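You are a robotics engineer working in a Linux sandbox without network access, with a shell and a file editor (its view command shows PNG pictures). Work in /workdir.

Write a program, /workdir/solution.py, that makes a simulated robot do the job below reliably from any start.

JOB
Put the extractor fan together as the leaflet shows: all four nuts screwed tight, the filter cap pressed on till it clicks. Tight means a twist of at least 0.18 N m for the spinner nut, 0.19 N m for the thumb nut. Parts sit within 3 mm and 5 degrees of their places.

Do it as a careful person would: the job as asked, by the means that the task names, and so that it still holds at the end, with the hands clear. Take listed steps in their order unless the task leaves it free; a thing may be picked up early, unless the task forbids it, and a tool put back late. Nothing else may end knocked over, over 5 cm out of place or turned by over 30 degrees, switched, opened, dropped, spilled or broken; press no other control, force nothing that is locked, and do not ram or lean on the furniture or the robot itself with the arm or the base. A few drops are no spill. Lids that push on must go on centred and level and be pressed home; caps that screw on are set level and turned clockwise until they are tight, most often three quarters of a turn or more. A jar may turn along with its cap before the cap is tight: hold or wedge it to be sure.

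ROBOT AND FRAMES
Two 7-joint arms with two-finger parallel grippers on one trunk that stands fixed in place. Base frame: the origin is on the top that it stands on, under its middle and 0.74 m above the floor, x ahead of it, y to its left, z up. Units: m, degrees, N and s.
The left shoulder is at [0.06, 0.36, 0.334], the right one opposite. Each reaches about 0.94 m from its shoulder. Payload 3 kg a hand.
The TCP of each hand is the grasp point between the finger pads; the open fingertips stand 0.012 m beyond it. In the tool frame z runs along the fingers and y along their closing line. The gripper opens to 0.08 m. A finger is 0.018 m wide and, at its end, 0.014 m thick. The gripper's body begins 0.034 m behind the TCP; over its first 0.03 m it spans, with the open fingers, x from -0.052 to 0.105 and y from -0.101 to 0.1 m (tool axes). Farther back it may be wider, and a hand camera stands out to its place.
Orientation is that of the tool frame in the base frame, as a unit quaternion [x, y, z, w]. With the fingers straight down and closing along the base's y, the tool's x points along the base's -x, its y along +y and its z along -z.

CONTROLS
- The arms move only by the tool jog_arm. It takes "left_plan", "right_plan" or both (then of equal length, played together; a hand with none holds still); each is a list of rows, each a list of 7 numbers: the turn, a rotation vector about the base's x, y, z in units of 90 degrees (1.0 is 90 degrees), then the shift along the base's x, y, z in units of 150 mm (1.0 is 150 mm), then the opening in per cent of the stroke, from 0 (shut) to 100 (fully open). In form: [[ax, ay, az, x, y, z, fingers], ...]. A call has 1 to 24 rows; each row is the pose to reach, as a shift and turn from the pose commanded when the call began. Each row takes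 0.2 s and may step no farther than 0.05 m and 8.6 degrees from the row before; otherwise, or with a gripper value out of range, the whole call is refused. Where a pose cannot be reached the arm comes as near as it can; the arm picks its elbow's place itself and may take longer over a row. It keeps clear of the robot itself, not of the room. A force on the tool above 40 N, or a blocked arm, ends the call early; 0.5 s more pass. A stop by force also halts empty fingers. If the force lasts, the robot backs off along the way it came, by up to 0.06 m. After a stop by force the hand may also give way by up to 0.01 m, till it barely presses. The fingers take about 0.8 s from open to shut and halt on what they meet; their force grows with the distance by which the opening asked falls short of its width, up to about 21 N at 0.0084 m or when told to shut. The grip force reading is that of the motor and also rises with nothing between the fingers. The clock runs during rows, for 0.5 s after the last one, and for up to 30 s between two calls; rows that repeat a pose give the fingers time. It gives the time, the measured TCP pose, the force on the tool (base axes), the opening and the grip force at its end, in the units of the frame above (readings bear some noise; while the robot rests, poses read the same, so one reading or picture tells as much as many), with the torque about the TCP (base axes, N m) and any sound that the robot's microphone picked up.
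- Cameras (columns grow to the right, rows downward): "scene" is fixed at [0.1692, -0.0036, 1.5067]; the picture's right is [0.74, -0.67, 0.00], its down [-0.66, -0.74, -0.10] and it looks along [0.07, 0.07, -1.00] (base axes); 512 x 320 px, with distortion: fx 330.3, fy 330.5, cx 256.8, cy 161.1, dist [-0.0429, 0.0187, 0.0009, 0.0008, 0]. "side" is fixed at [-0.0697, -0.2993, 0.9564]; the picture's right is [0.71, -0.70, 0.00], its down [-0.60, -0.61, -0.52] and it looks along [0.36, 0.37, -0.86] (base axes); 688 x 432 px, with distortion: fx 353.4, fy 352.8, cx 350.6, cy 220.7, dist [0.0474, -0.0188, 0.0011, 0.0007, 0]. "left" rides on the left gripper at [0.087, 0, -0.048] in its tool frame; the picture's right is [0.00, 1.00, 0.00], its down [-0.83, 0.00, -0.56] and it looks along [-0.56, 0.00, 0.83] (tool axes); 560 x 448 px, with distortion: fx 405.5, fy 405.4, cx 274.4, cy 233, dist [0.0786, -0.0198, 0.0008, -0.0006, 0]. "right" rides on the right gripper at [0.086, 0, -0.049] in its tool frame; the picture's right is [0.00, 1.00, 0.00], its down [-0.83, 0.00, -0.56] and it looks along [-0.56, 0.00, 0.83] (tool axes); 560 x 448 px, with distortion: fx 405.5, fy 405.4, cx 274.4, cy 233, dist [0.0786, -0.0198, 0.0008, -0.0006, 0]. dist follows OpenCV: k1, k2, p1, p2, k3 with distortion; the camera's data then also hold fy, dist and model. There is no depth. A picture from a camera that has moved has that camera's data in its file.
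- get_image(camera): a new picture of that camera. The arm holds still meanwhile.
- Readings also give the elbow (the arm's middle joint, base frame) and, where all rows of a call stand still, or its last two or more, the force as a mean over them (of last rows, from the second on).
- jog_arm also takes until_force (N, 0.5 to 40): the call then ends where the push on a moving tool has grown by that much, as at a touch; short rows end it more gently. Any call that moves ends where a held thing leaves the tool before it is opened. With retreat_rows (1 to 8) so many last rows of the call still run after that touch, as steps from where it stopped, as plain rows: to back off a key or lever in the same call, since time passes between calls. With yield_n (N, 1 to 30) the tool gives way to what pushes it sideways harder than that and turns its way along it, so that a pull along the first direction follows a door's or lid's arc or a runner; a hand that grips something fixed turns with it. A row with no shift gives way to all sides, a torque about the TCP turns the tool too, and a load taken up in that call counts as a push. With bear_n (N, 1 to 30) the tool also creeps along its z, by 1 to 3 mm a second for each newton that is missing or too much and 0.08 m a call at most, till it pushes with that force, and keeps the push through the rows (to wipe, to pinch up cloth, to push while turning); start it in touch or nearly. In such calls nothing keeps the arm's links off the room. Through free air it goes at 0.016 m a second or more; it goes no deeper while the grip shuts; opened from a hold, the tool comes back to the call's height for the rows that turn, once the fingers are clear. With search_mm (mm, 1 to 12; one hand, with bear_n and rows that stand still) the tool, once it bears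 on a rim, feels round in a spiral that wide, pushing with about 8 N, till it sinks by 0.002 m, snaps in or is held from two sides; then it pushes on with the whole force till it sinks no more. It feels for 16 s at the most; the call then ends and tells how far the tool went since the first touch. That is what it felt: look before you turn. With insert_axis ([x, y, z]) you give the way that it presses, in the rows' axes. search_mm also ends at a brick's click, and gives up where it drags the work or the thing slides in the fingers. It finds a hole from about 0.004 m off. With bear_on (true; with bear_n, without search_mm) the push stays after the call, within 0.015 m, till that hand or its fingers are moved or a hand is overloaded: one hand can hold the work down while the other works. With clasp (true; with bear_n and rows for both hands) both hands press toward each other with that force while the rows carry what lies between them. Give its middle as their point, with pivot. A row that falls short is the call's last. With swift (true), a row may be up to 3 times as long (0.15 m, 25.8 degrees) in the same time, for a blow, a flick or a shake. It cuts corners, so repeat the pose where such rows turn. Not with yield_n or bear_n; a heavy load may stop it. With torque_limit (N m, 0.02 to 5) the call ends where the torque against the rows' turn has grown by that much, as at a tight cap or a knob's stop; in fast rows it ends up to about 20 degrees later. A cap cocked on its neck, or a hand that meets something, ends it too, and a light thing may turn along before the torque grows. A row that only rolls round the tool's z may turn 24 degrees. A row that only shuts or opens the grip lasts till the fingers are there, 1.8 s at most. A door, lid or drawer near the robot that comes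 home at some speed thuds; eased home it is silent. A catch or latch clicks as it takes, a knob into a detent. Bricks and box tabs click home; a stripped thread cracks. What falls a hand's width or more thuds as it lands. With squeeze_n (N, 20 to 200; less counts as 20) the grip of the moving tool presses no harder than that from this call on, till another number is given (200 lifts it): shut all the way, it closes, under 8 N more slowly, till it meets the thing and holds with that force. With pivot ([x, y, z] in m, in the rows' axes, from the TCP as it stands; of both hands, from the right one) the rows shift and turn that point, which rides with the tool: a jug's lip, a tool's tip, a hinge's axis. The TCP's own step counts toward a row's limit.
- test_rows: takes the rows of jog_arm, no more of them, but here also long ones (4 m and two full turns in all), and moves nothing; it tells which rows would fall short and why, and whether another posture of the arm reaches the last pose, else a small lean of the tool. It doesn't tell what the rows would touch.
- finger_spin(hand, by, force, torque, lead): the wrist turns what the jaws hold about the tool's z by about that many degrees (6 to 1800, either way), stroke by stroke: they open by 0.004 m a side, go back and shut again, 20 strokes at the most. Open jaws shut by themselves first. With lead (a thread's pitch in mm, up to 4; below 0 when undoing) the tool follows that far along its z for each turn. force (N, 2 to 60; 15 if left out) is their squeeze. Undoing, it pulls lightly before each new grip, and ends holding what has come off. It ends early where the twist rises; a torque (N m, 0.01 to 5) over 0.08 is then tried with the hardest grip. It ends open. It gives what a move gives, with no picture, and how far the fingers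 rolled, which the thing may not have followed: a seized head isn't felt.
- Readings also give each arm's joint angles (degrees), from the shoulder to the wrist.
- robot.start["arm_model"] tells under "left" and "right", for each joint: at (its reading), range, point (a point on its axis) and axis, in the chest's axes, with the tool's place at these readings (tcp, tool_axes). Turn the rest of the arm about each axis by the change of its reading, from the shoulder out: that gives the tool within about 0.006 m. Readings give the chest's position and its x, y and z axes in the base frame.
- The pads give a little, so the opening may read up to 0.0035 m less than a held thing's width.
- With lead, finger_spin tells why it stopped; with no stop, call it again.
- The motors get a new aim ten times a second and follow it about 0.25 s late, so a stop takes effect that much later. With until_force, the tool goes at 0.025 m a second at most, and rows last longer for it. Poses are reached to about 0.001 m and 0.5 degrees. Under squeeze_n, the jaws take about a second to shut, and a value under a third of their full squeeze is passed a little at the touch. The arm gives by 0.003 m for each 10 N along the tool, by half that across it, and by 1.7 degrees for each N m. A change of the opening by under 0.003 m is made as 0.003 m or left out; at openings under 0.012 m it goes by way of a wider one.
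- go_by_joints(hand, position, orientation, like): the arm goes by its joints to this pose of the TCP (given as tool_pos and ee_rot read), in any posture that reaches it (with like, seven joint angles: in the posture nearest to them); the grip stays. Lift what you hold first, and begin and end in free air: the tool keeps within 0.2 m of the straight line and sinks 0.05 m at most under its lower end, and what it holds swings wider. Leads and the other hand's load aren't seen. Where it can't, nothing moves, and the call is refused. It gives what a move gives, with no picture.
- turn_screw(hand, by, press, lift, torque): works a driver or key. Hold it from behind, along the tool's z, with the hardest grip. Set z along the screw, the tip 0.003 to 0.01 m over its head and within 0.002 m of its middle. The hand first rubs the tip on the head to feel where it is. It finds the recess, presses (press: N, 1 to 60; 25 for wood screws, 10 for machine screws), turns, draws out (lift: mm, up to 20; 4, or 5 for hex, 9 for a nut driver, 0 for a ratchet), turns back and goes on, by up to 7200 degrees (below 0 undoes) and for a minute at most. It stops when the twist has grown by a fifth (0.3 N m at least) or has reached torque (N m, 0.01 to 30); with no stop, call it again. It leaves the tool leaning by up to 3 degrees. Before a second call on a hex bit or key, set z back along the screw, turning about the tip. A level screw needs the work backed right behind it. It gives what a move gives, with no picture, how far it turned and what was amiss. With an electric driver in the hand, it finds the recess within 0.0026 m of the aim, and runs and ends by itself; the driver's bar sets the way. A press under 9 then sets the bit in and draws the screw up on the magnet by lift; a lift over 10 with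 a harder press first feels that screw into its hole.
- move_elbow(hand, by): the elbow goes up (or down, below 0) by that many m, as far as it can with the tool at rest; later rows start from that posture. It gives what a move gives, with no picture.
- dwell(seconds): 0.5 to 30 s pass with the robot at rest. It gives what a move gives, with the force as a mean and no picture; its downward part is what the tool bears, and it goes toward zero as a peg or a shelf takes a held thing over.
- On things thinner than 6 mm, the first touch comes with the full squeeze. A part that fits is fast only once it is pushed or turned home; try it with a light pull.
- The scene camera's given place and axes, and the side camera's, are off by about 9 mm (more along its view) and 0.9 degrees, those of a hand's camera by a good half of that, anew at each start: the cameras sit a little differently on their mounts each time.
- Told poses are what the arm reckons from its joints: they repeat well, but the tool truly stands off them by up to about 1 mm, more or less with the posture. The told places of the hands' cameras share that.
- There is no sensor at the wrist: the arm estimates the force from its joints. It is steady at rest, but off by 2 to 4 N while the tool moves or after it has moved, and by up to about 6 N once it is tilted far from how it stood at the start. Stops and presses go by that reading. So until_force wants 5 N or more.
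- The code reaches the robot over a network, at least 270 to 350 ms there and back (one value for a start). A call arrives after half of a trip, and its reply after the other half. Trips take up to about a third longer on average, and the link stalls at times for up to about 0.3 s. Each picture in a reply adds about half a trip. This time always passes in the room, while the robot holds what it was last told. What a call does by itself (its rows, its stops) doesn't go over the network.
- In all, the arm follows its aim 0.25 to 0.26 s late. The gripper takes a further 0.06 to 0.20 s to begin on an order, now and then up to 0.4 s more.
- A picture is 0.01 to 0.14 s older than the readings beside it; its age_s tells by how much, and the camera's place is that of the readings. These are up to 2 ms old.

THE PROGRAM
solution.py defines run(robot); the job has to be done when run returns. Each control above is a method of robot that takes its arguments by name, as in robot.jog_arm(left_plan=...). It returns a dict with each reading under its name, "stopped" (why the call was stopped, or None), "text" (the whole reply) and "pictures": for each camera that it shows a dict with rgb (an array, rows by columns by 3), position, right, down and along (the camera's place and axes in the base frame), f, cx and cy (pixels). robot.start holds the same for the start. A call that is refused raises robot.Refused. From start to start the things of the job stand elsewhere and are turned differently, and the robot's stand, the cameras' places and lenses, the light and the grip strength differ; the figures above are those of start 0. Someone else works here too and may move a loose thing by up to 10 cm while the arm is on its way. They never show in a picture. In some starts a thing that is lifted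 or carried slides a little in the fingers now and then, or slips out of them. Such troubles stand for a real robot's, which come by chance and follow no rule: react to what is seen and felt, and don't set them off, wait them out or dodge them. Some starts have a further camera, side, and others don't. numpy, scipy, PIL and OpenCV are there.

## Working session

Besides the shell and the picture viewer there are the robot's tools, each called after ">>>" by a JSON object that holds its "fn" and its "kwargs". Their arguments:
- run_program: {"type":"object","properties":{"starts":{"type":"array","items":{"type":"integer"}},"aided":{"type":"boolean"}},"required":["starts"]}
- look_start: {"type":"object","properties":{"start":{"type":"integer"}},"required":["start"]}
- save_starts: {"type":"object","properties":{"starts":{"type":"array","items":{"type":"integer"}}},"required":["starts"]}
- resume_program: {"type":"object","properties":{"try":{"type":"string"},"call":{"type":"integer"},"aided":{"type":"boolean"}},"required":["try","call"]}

Start 0 reads:
t: 0.0
left_tool_pos: [0.525, 0.449, 0.314]
left_ee_rot: [0.0, 1.0, 0.0, 0.0]
left_ft_force: [0.0, 0.0, 0.0]
left_moment: [0.0, 0.0, 0.0]
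left_opening: 0.08
left_finger_force: 0.0
left_joint angles: [-11.0, -11.5, 0.2, 134.4, 0.1, 57.1, -10.9]
left_elbow: [0.078, 0.3632, 0.66]
right_tool_pos: [0.642, -0.0759, 0.2977]
right_ee_rot: [0.0, 1.0, 0.0, 0.0]
right_ft_force: [0.0, 0.0, 0.0]
right_moment: [0.0, 0.0, 0.0]
right_opening: 0.08
right_finger_force: 0.1
right_joint angles: [22.0, 18.9, 4.5, 98.3, -1.7, 62.9, 27.1]
right_elbow: [0.2251, -0.2859, 0.606]
chest position: [0.0002, -0.0, 0.3343]
chest axes: [[1.0, 0.0, 0.0], [0.0, 1.0, 0.0], [0.0, 0.0, 1.0]]
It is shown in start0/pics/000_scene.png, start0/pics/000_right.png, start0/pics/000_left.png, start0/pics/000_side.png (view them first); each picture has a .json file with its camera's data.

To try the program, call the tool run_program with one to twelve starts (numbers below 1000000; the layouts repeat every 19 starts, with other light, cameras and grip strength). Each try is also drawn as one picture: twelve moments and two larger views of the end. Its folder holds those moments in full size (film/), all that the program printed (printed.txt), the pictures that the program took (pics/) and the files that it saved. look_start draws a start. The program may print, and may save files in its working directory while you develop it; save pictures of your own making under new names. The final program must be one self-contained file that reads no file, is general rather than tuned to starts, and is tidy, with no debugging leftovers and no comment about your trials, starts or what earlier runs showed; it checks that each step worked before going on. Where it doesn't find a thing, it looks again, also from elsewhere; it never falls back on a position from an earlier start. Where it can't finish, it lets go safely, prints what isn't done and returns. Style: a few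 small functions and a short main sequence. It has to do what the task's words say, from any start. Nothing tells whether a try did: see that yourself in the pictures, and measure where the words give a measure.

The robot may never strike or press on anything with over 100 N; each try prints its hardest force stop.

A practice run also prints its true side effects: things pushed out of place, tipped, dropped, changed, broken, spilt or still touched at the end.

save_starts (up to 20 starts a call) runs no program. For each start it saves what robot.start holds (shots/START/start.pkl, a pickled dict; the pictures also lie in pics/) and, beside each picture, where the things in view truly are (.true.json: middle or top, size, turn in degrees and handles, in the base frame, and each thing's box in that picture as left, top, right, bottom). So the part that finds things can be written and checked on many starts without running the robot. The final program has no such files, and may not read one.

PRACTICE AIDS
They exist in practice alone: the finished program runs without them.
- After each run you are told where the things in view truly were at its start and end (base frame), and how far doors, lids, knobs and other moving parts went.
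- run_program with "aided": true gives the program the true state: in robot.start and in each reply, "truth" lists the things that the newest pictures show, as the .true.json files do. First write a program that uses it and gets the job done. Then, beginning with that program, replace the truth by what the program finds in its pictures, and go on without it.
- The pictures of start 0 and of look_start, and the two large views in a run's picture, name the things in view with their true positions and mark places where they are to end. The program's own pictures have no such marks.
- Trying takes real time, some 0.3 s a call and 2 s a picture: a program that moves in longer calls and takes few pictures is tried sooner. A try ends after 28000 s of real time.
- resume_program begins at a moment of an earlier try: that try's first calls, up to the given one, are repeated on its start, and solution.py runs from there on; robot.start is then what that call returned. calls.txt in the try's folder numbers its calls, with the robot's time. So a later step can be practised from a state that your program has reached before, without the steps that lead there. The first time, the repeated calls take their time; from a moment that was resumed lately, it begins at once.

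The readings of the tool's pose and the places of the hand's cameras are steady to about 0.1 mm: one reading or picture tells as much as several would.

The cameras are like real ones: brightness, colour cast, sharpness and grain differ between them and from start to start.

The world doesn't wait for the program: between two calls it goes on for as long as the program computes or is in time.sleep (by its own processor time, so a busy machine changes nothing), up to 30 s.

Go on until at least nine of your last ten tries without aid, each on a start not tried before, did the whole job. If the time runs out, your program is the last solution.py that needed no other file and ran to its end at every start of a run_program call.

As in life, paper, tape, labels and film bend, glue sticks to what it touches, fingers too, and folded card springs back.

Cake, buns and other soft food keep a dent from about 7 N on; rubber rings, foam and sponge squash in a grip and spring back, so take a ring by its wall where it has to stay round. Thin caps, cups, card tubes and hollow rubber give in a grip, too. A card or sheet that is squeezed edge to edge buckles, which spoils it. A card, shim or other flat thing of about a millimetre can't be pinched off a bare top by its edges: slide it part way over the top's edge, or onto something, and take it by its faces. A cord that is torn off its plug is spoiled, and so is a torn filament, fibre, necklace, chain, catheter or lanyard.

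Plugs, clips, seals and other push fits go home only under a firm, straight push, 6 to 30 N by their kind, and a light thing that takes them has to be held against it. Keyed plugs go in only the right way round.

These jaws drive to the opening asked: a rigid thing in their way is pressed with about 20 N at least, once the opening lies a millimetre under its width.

```bash
cd /workdir; ls -laR . | head -50; for f in start0/pics/*.json; do echo $f; cat $f; echo; done; nproc; free -g; python3 -c "import cv2, scipy, numpy; print(cv2.__version__, scipy.__version__, numpy.__version__)"
```

```text
.:
total 16
drwxr-xr-x  4 agent agent 4096 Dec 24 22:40 .
drwxr-xr-x 22 root  root  4096 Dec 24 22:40 ..
drwxr-xr-x  2 agent agent 4096 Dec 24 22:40 pics
drwxr-xr-x  3 agent agent 4096 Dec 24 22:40 start0

./pics:
total 8
drwxr-xr-x 2 agent agent 4096 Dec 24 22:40 .
drwxr-xr-x 4 agent agent 4096 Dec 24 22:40 ..

./start0:
total 12
drwxr-xr-x 3 agent agent 4096 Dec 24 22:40 .
drwxr-xr-x 4 agent agent 4096 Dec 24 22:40 ..
drwxr-xr-x 2 agent agent 4096 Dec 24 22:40 pics

./start0/pics:
total 1352
drwxr-xr-x 2 agent agent   4096 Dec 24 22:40 .
drwxr-xr-x 3 agent agent   4096 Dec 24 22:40 ..
-rw-r--r-- 1 agent agent    271 Jan  1  1970 000_left.json
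-rw-r--r-- 1 agent agent 305510 Jan  1  1970 000_left.png
-rw-r--r-- 1 agent agent    275 Jan  1  1970 000_right.json
-rw-r--r-- 1 agent agent 321253 Jan  1  1970 000_right.png
-rw-r--r-- 1 agent agent    275 Jan  1  1970 000_scene.json
-rw-r--r-- 1 agent agent 273371 Jan  1  1970 000_scene.png
-rw-r--r-- 1 agent agent    277 Jan  1  1970 000_side.json
-rw-r--r-- 1 agent agent 450653 Jan  1  1970 000_side.png
start0/pics/000_left.json
{"position": [0.4377, 0.4489, 0.3622], "right": [0.0006, 1.0, 0.0005], "down": [0.8268, -0.0008, 0.5625], "along": [0.5625, 0.0, -0.8268], "f": 405.5, "cx": 274.4, "cy": 233.0, "fy": 405.4, "dist": [0.0786, -0.0198, 0.0008, -0.0006, 0], "model": "radial", "age_s": 0.031}
start0/pics/000_right.json
{"position": [0.5561, -0.0749, 0.3467], "right": [0.0004, 1.0, 0.0008], "down": [0.8268, -0.0008, 0.5625], "along": [0.5625, 0.0005, -0.8268], "f": 405.5, "cx": 274.4, "cy": 233.0, "fy": 405.4, "dist": [0.0786, -0.0198, 0.0008, -0.0006, 0], "model": "radial", "age_s": 0.029}
start0/pics/000_scene.json
{"position": [0.1692, -0.0036, 1.5067], "right": [0.7441, -0.668, 0.0], "down": [-0.6647, -0.7405, -0.099], "along": [0.0661, 0.0737, -0.9951], "f": 330.3, "cx": 256.8, "cy": 161.1, "fy": 330.5, "dist": [-0.0429, 0.0187, 0.0009, 0.0008, 0], "model": "radial", "age_s": 0.086}
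start0/pics/000_side.json
{"position": [-0.0697, -0.2993, 0.9564], "right": [0.7113, -0.7029, 0.0], "down": [-0.601, -0.6083, -0.5184], "along": [0.3644, 0.3688, -0.8551], "f": 353.4, "cx": 350.6, "cy": 220.7, "fy": 352.8, "dist": [0.0474, -0.0188, 0.0011, 0.0007, 0], "model": "radial", "age_s": 0.064}
2
               total        used        free      shared  buff/cache   available
Mem:               3           0           3           0           0           3
Swap:              0           0           0
4.12.0 1.16.1 2.3.5
```

View /workdir/start0/pics/000_scene.png

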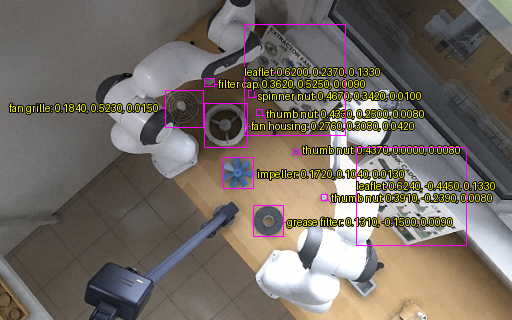

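View /workdir/start0/pics/000_right.png

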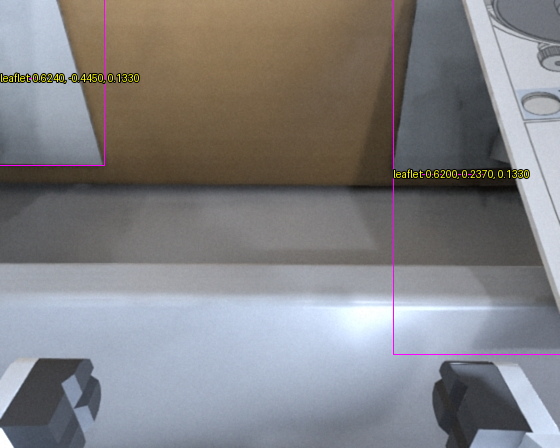

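View /workdir/start0/pics/000_left.png

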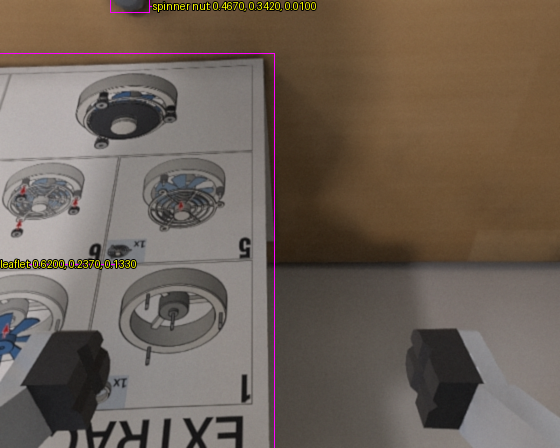

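View /workdir/start0/pics/000_side.png

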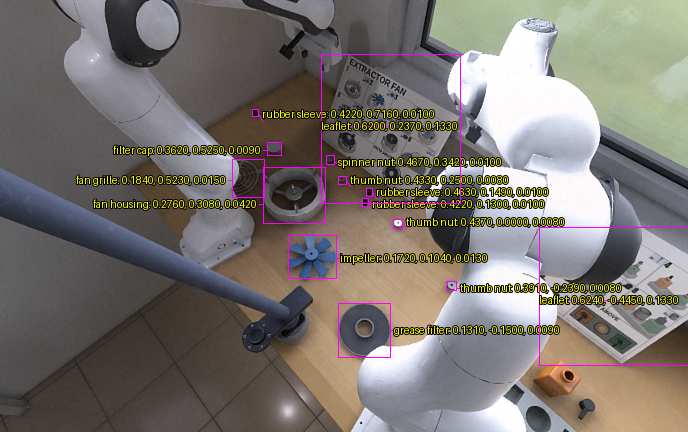

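>>> {"fn": "save_starts", "kwargs": {"starts": [0,1,2,3,4,5,6,7,8,9,10,11,12,13,14,15,16,17,18]}}

```text
shots/0: start.pkl, pics/000_scene.true.json, pics/000_right.true.json, pics/000_left.true.json, pics/000_side.true.json
start 1: the simulator could not run this start; take another
shots/2: start.pkl, pics/000_scene.true.json, pics/000_right.true.json, pics/000_left.true.json, pics/000_side.true.json
shots/3: start.pkl, pics/000_scene.true.json, pics/000_right.true.json, pics/000_left.true.json, pics/000_side.true.json
shots/4: start.pkl, pics/000_scene.true.json, pics/000_right.true.json, pics/000_left.true.json, pics/000_side.true.json
shots/5: start.pkl, pics/000_scene.true.json, pics/000_right.true.json, pics/000_left.true.json, pics/000_side.true.json
shots/6: start.pkl, pics/000_scene.true.json, pics/000_right.true.json, pics/000_left.true.json, pics/000_side.true.json
shots/7: start.pkl, pics/000_scene.true.json, pics/000_right.true.json, pics/000_left.true.json, pics/000_side.true.json
shots/8: start.pkl, pics/000_scene.true.json, pics/000_right.true.json, pics/000_left.true.json, pics/000_side.true.json
shots/9: start.pkl, pics/000_scene.true.json, pics/000_right.true.json, pics/000_left.true.json, pics/000_side.true.json
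shots/10: start.pkl, pics/000_scene.true.json, pics/000_right.true.json, pics/000_left.true.json, pics/000_side.true.json
shots/11: start.pkl, pics/000_scene.true.json, pics/000_right.true.json, pics/000_left.true.json, pics/000_side.true.json
shots/12: start.pkl, pics/000_scene.true.json, pics/000_right.true.json, pics/000_left.true.json, pics/000_side.true.json
shots/13: start.pkl, pics/000_scene.true.json, pics/000_right.true.json, pics/000_left.true.json, pics/000_side.true.json
shots/14: start.pkl, pics/000_scene.true.json, pics/000_right.true.json, pics/000_left.true.json, pics/000_side.true.json
shots/15: start.pkl, pics/000_scene.true.json, pics/000_right.true.json, pics/000_left.true.json, pics/000_side.true.json
shots/16: start.pkl, pics/000_scene.true.json, pics/000_right.true.json, pics/000_left.true.json, pics/000_side.true.json
shots/17: start.pkl, pics/000_scene.true.json, pics/000_right.true.json, pics/000_left.true.json, pics/000_side.true.json
shots/18: start.pkl, pics/000_scene.true.json, pics/000_right.true.json, pics/000_left.true.json, pics/000_side.true.json
```

```bash
cd /workdir; ls -R shots/0 shots/2; for f in shots/0/pics/*.true.json; do echo $f; cat $f; echo; done; python3 -c "
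import pickle
s=pickle.load(open('shots/0/start.pkl','rb'))
for k,v in s.items():
    if k=='pictures':
        for c,p in v.items(): print(c,{a:(b if a!='rgb' else b.shape) for a,b in p.items()})
    else: print(k,repr(v))
"
```

```text
shots/0:
pics
start.pkl

shots/0/pics:
000_left.json
000_left.png
000_left.true.json
000_right.json
000_right.png
000_right.true.json
000_scene.json
000_scene.png
000_scene.true.json
000_side.json
000_side.png
000_side.true.json

shots/2:
pics
start.pkl

shots/2/pics:
000_left.json
000_left.png
000_left.true.json
000_right.json
000_right.png
000_right.true.json
000_scene.json
000_scene.png
000_scene.true.json
000_side.json
000_side.png
000_side.true.json
shots/0/pics/000_left.true.json
{"time_s": 0.0, "things": [{"name": "fan housing", "centre": [0.276, 0.308, 0.042], "size": [0.196, 0.196, 0.083], "yaw": -93.0, "tilt": 0, "foot_top_z": [0.0, 0.083]}, {"name": "impeller", "centre": [0.172, 0.104, 0.013], "size": [0.138, 0.142, 0.026], "yaw": -100.0, "tilt": 0, "foot_top_z": [0.0, 0.026]}, {"name": "rubber sleeve", "centre": [0.422, 0.13, 0.01], "size": [0.018, 0.018, 0.02], "yaw": -8.0, "tilt": 0, "foot_top_z": [0.0, 0.02]}, {"name": "rubber sleeve", "centre": [0.463, 0.149, 0.01], "size": [0.018, 0.018, 0.02], "yaw": -143.0, "tilt": 0, "foot_top_z": [0.0, 0.02]}, {"name": "rubber sleeve", "centre": [0.422, 0.716, 0.01], "size": [0.018, 0.018, 0.02], "yaw": -76.0, "tilt": 0, "foot_top_z": [0.0, 0.02]}, {"name": "fan grille", "centre": [0.184, 0.523, 0.015], "size": [0.173, 0.178, 0.03], "yaw": 4.0, "tilt": 0, "foot_top_z": [0.0, 0.03]}, {"name": "grease filter", "centre": [0.131, -0.15, 0.009], "size": [0.138, 0.138, 0.017], "yaw": 94.0, "tilt": 0, "foot_top_z": [0.0, 0.017]}, {"name": "spinner nut", "centre": [0.467, 0.342, 0.01], "size":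 [0.028, 0.028, 0.02], "yaw": -79.0, "tilt": 0, "foot_top_z": [0.0, 0.02], "box": [110, -4, 149, 12]}, {"name": "thumb nut", "centre": [0.433, 0.25, 0.008], "size": [0.026, 0.026, 0.016], "yaw": -68.0, "tilt": 0, "foot_top_z": [0.0, 0.016]}, {"name": "thumb nut", "centre": [0.391, -0.239, 0.008], "size": [0.026, 0.026, 0.016], "yaw": 111.0, "tilt": 0, "foot_top_z": [0.0, 0.016]}, {"name": "thumb nut", "centre": [0.437, 0.0, 0.008], "size": [0.026, 0.026, 0.016], "yaw": -39.0, "tilt": 0, "foot_top_z": [0.0, 0.016]}, {"name": "filter cap", "centre": [0.362, 0.525, 0.009], "size": [0.05, 0.05, 0.017], "yaw": 105.0, "tilt": 0, "foot_top_z": [0.0, 0.017]}, {"name": "leaflet", "centre": [0.62, 0.237, 0.133], "size": [0.42, 0.193, 0.265], "yaw": -88.0, "tilt": 0, "foot_top_z": [0.0, 0.265], "box": [-30, 53, 274, 475]}, {"name": "leaflet", "centre": [0.624, -0.445, 0.133], "size": [0.42, 0.193, 0.265], "yaw": -90.0, "tilt": 0, "foot_top_z": [0.0, 0.265]}]}
shots/0/pics/000_right.true.json
{"time_s": 0.0, "things": [{"name": "fan housing", "centre": [0.276, 0.308, 0.042], "size": [0.196, 0.196, 0.083], "yaw": -93.0, "tilt": 0, "foot_top_z": [0.0, 0.083]}, {"name": "impeller", "centre": [0.172, 0.104, 0.013], "size": [0.138, 0.142, 0.026], "yaw": -100.0, "tilt": 0, "foot_top_z": [0.0, 0.026]}, {"name": "rubber sleeve", "centre": [0.422, 0.13, 0.01], "size": [0.018, 0.018, 0.02], "yaw": -8.0, "tilt": 0, "foot_top_z": [0.0, 0.02]}, {"name": "rubber sleeve", "centre": [0.463, 0.149, 0.01], "size": [0.018, 0.018, 0.02], "yaw": -143.0, "tilt": 0, "foot_top_z": [0.0, 0.02]}, {"name": "rubber sleeve", "centre": [0.422, 0.716, 0.01], "size": [0.018, 0.018, 0.02], "yaw": -76.0, "tilt": 0, "foot_top_z": [0.0, 0.02]}, {"name": "fan grille", "centre": [0.184, 0.523, 0.015], "size": [0.173, 0.178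, 0.03], "yaw": 4.0, "tilt": 0, "foot_top_z": [0.0, 0.03]}, {"name": "grease filter", "centre": [0.131, -0.15, 0.009], "size": [0.138, 0.138, 0.017], "yaw": 94.0, "tilt": 0, "foot_top_z": [0.0, 0.017]}, {"name": "spinner nut", "centre": [0.467, 0.342, 0.01], "size": [0.028, 0.028, 0.02], "yaw": -79.0, "tilt": 0, "foot_top_z": [0.0, 0.02]}, {"name": "thumb nut", "centre": [0.433, 0.25, 0.008], "size": [0.026, 0.026, 0.016], "yaw": -68.0, "tilt": 0, "foot_top_z": [0.0, 0.016]}, {"name": "thumb nut", "centre": [0.391, -0.239, 0.008], "size": [0.026, 0.026, 0.016], "yaw": 111.0, "tilt": 0, "foot_top_z": [0.0, 0.016]}, {"name": "thumb nut", "centre": [0.437, 0.0, 0.008], "size": [0.026, 0.026, 0.016], "yaw": -39.0, "tilt": 0, "foot_top_z": [0.0, 0.016]}, {"name": "filter cap", "centre": [0.362, 0.525, 0.009], "size": [0.05, 0.05, 0.017], "yaw": 105.0, "tilt": 0, "foot_top_z": [0.0, 0.017]}, {"name": "leaflet", "centre": [0.62, 0.237, 0.133], "size": [0.42, 0.193, 0.265], "yaw": -88.0, "tilt": 0, "foot_top_z": [0.0, 0.265], "box": [393, -8, 578, 354]}, {"name": "leaflet", "centre": [0.624, -0.445, 0.133], "size": [0.42, 0.193, 0.265], "yaw": -90.0, "tilt": 0, "foot_top_z": [0.0, 0.265], "box": [-30, -8, 104, 165]}]}
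shots/0/pics/000_scene.true.json
{"time_s": 0.0, "things": [{"name": "fan housing", "centre": [0.276, 0.308, 0.042], "size": [0.196, 0.196, 0.083], "yaw": -93.0, "tilt": 0, "foot_top_z": [0.0, 0.083], "box": [204, 103, 247, 147]}, {"name": "impeller", "centre": [0.172, 0.104, 0.013], "size": [0.138, 0.142, 0.026], "yaw": -100.0, "tilt": 0, "foot_top_z": [0.0, 0.026], "box": [223, 157, 253, 188]}, {"name": "rubber sleeve", "centre": [0.422, 0.13, 0.01], "size": [0.018, 0.018, 0.02], "yaw": -8.0, "tilt": 0, "foot_top_z": [0.0, 0.02]}, {"name": "rubber sleeve", "centre": [0.463, 0.149, 0.01], "size": [0.018, 0.018, 0.02], "yaw": -143.0, "tilt": 0, "foot_top_z": [0.0, 0.02]}, {"name": "rubber sleeve", "centre": [0.422, 0.716, 0.01], "size": [0.018, 0.018, 0.02], "yaw": -76.0, "tilt": 0, "foot_top_z": [0.0, 0.02]}, {"name": "fan grille", "centre": [0.184, 0.523, 0.015], "size": [0.173, 0.178, 0.03], "yaw": 4.0, "tilt": 0, "foot_top_z": [0.0, 0.03], "box": [165, 90, 203, 127]}, {"name": "grease filter", "centre": [0.131, -0.15, 0.009], "size": [0.138, 0.138, 0.017], "yaw": 94.0, "tilt": 0, "foot_top_z": [0.0, 0.017], "box": [253, 205, 283, 236]}, {"name": "spinner nut", "centre": [0.467, 0.342, 0.01], "size": [0.028, 0.028, 0.02], "yaw": -79.0, "tilt": 0, "foot_top_z": [0.0, 0.02], "box": [248, 90, 254, 97]}, {"name": "thumb nut", "centre": [0.433, 0.25, 0.008], "size": [0.026, 0.026, 0.016], "yaw": -68.0, "tilt": 0, "foot_top_z": [0.0, 0.016], "box": [256, 109, 262, 115]}, {"name": "thumb nut", "centre": [0.391, -0.239, 0.008], "size": [0.026, 0.026, 0.016], "yaw": 111.0, "tilt": 0, "foot_top_z": [0.0, 0.016], "box": [321, 194, 327, 200]}, {"name": "thumb nut", "centre": [0.437, 0.0, 0.008], "size": [0.026, 0.026, 0.016], "yaw": -39.0, "tilt": 0, "foot_top_z": [0.0, 0.016], "box":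 [293, 149, 298, 154]}, {"name": "filter cap", "centre": [0.362, 0.525, 0.009], "size": [0.05, 0.05, 0.017], "yaw": 105.0, "tilt": 0, "foot_top_z": [0.0, 0.017], "box": [204, 78, 214, 86]}, {"name": "leaflet", "centre": [0.62, 0.237, 0.133], "size": [0.42, 0.193, 0.265], "yaw": -88.0, "tilt": 0, "foot_top_z": [0.0, 0.265], "box": [244, 24, 345, 135]}, {"name": "leaflet", "centre": [0.624, -0.445, 0.133], "size": [0.42, 0.193, 0.265], "yaw": -90.0, "tilt": 0, "foot_top_z": [0.0, 0.265], "box": [356, 147, 466, 245]}]}
shots/0/pics/000_side.true.json
{"time_s": 0.0, "things": [{"name": "fan housing", "centre": [0.276, 0.308, 0.042], "size": [0.196, 0.196, 0.083], "yaw": -93.0, "tilt": 0, "foot_top_z": [0.0, 0.083], "box": [263, 167, 325, 223]}, {"name": "impeller", "centre": [0.172, 0.104, 0.013], "size": [0.138, 0.142, 0.026], "yaw": -100.0, "tilt": 0, "foot_top_z": [0.0, 0.026], "box": [288, 235, 336, 278]}, {"name": "rubber sleeve", "centre": [0.422, 0.13, 0.01], "size": [0.018, 0.018, 0.02], "yaw": -8.0, "tilt": 0, "foot_top_z": [0.0, 0.02], "box": [362, 198, 368, 206]}, {"name": "rubber sleeve", "centre": [0.463, 0.149, 0.01], "size": [0.018, 0.018, 0.02], "yaw": -143.0, "tilt": 0, "foot_top_z": [0.0, 0.02], "box": [366, 188, 372, 196]}, {"name": "rubber sleeve", "centre": [0.422, 0.716, 0.01], "size": [0.018, 0.018, 0.02], "yaw": -76.0, "tilt": 0, "foot_top_z": [0.0, 0.02], "box": [252, 109, 258, 116]}, {"name": "fan grille", "centre": [0.184, 0.523, 0.015], "size": [0.173, 0.178, 0.03], "yaw": 4.0, "tilt": 0, "foot_top_z": [0.0, 0.03], "box": [232, 159, 264, 197]}, {"name": "grease filter", "centre": [0.131, -0.15, 0.009], "size": [0.138, 0.138, 0.017], "yaw": 94.0, "tilt": 0, "foot_top_z": [0.0, 0.017], "box": [338, 303, 390, 357]}, {"name": "spinner nut", "centre":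 [0.467, 0.342, 0.01], "size": [0.028, 0.028, 0.02], "yaw": -79.0, "tilt": 0, "foot_top_z": [0.0, 0.02], "box": [326, 155, 334, 164]}, {"name": "thumb nut", "centre": [0.433, 0.25, 0.008], "size": [0.026, 0.026, 0.016], "yaw": -68.0, "tilt": 0, "foot_top_z": [0.0, 0.016], "box": [338, 176, 346, 184]}, {"name": "thumb nut", "centre": [0.391, -0.239, 0.008], "size": [0.026, 0.026, 0.016], "yaw": 111.0, "tilt": 0, "foot_top_z": [0.0, 0.016], "box": [446, 281, 456, 290]}, {"name": "thumb nut", "centre": [0.437, 0.0, 0.008], "size": [0.026, 0.026, 0.016], "yaw": -39.0, "tilt": 0, "foot_top_z": [0.0, 0.016], "box": [393, 219, 402, 228]}, {"name": "filter cap", "centre": [0.362, 0.525, 0.009], "size": [0.05, 0.05, 0.017], "yaw": 105.0, "tilt": 0, "foot_top_z": [0.0, 0.017], "box": [267, 142, 281, 155]}, {"name": "leaflet", "centre": [0.62, 0.237, 0.133], "size": [0.42, 0.193, 0.265], "yaw": -88.0, "tilt": 0, "foot_top_z": [0.0, 0.265], "box": [321, 54, 460, 203]}, {"name": "leaflet", "centre": [0.624, -0.445, 0.133], "size": [0.42, 0.193, 0.265], "yaw": -90.0, "tilt": 0, "foot_top_z": [0.0, 0.265], "box": [539, 227, 710, 365]}]}
stopped None
text 't: 0.0\nleft_tool_pos: [0.525, 0.449, 0.314]\nleft_ee_rot: [0.0, 1.0, 0.0, 0.0]\nleft_ft_force: [0.0, 0.0, 0.0]\nleft_moment: [0.0, 0.0, 0.0]\nleft_opening: 0.08\nleft_finger_force: 0.0\nleft_joint angles: [-11.0, -11.5, 0.2, 134.4, 0.1, 57.1, -10.9]\nleft_elbow: [0.078, 0.3632, 0.66]\nright_tool_pos: [0.642, -0.0759, 0.2977]\nright_ee_rot: [0.0, 1.0, 0.0, 0.0]\nright_ft_force: [0.0, 0.0, 0.0]\nright_moment: [0.0, 0.0, 0.0]\nright_opening: 0.08\nright_finger_force: 0.1\nright_joint angles: [22.0, 18.9, 4.5, 98.3, -1.7, 62.9, 27.1]\nright_elbow: [0.2251, -0.2859, 0.606]\nchest position: [0.0002, -0.0, 0.3343]\nchest axes: [[1.0, 0.0, 0.0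], [0.0, 1.0, 0.0], [0.0, 0.0, 1.0]]'
t 0.0
left_tool_pos [0.525, 0.449, 0.314]
left_ee_rot [0.0, 1.0, 0.0, 0.0]
left_ft_force [0.0, 0.0, 0.0]
left_moment [0.0, 0.0, 0.0]
left_opening 0.08
left_finger_force 0.0
left_joint angles [-11.0, -11.5, 0.2, 134.4, 0.1, 57.1, -10.9]
left_elbow [0.078, 0.3632, 0.66]
right_tool_pos [0.642, -0.0759, 0.2977]
right_ee_rot [0.0, 1.0, 0.0, 0.0]
right_ft_force [0.0, 0.0, 0.0]
right_moment [0.0, 0.0, 0.0]
right_opening 0.08
right_finger_force 0.1
right_joint angles [22.0, 18.9, 4.5, 98.3, -1.7, 62.9, 27.1]
right_elbow [0.2251, -0.2859, 0.606]
chest position [0.0002, -0.0, 0.3343]
chest axes [[1.0, 0.0, 0.0], [0.0, 1.0, 0.0], [0.0, 0.0, 1.0]]
scene {'position': array([ 0.1692, -0.0036,  1.5067]), 'right': array([ 0.7441, -0.668 ,  0.    ]), 'down': array([-0.6647, -0.7405, -0.099 ]), 'along': array([ 0.0661,  0.0737, -0.9951]), 'f': 330.3, 'cx': 256.8, 'cy': 161.1, 'fy': 330.5, 'dist': array([-0.0429,  0.0187,  0.0009,  0.0008,  0.    ]), 'model': 'radial', 'age_s': 0.086, 'rgb': (320, 512, 3)}
right {'position': array([ 0.5561, -0.0749,  0.3467]), 'right': array([4.e-04, 1.e+00, 8.e-04]), 'down': array([ 8.268e-01, -8.000e-04,  5.625e-01]), 'along': array([ 5.625e-01,  5.000e-04, -8.268e-01]), 'f': 405.5, 'cx': 274.4, 'cy': 233.0, 'fy': 405.4, 'dist': array([ 0.0786, -0.0198,  0.0008, -0.0006,  0.    ]), 'model': 'radial', 'age_s': 0.029, 'rgb': (448, 560, 3)}
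left {'position': array([0.4377, 0.4489, 0.3622]), 'right': array([6.e-04, 1.e+00, 5.e-04]), 'down': array([ 8.268e-01, -8.000e-04,  5.625e-01]), 'along': array([ 0.5625,  0.    , -0.8268]), 'f': 405.5, 'cx': 274.4, 'cy': 233.0, 'fy': 405.4, 'dist': array([ 0.0786, -0.0198,  0.0008, -0.0006,  0.    ]), 'model': 'radial', 'age_s': 0.031, 'rgb': (448, 560, 3)}
side {'position': array([-0.0697, -0.2993,  0.9564]), 'right': array([ 0.7113, -0.7029,  0.    ]), 'down': array([-0.601 , -0.6083, -0.5184]), 'along': array([ 0.3644,  0.3688, -0.8551]), 'f': 353.4, 'cx': 350.6, 'cy': 220.7, 'fy': 352.8, 'dist': array([ 0.0474, -0.0188,  0.0011,  0.0007,  0.    ]), 'model': 'radial', 'age_s': 0.064, 'rgb': (432, 688, 3)}
arm_model {'left': {'at': [-10.98, -11.5, 0.16, 134.36, 0.05, 57.13, -10.86], 'range': [[-164.0, 164.0], [-99.0, 99.0], [-164.0, 164.0], [6.0, 174.0], [-164.0, 164.0], [-33.0, 179.0], [-209.0, 119.0]], 'point': [[0.06, 0.36, 0.0], [0.06, 0.36, 0.0], [-0.0018, 0.348, 0.3097], [0.0776, 0.3632, 0.3261], [0.4383, 0.4322, 0.1871], [0.4383, 0.4322, 0.1871], [0.5248, 0.4488, 0.0801]], 'axis': [[0.0, 0.0, -1.0], [-0.1904, 0.9817, 0.0], [0.1957, 0.038, -0.9799], [-0.1878, 0.9822, 0.0005], [-0.825, -0.158, 0.5426], [-0.1883, 0.9821, -0.0002], [-0.0002, 0.0002, 1.0]], 'slides': [False, False, False, False, False, False, False], 'tcp': [0.5248, 0.4488, -0.0199], 'tool_axes': [[-1.0, 0.0, -0.0002], [0.0, 1.0, -0.0002], [0.0002, -0.0002, -1.0]]}, 'right': {'at': [22.02, 18.91, 4.53, 98.28, -1.67, 62.88, 27.05], 'range': [[-164.0, 164.0], [-99.0, 99.0], [-164.0, 164.0], [6.0, 174.0], [-164.0, 164.0], [-33.0, 179.0], [-209.0, 119.0]], 'point': [[0.06, -0.36, 0.0], [0.06, -0.36, 0.0], [0.1549, -0.3216, 0.299], [0.2246, -0.2864, 0.2723], [0.5635, -0.1159, 0.1707], [0.5635, -0.1159, 0.1707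], [0.6419, -0.0759, 0.0637]], 'axis': [[0.0, 0.0, 1.0], [-0.375, 0.927, 0.0], [0.3004, 0.1215, 0.946], [-0.4431, 0.8961, 0.0256], [0.7926, 0.405, -0.4559], [-0.4551, 0.8904, -0.0003], [0.0001, -0.0003, -1.0]], 'slides': [False, False, False, False, False, False, False], 'tcp': [0.6419, -0.0759, -0.0363], 'tool_axes': [[-1.0, -0.0004, -0.0001], [-0.0004, 1.0, -0.0003], [0.0001, -0.0003, -1.0]]}}
```

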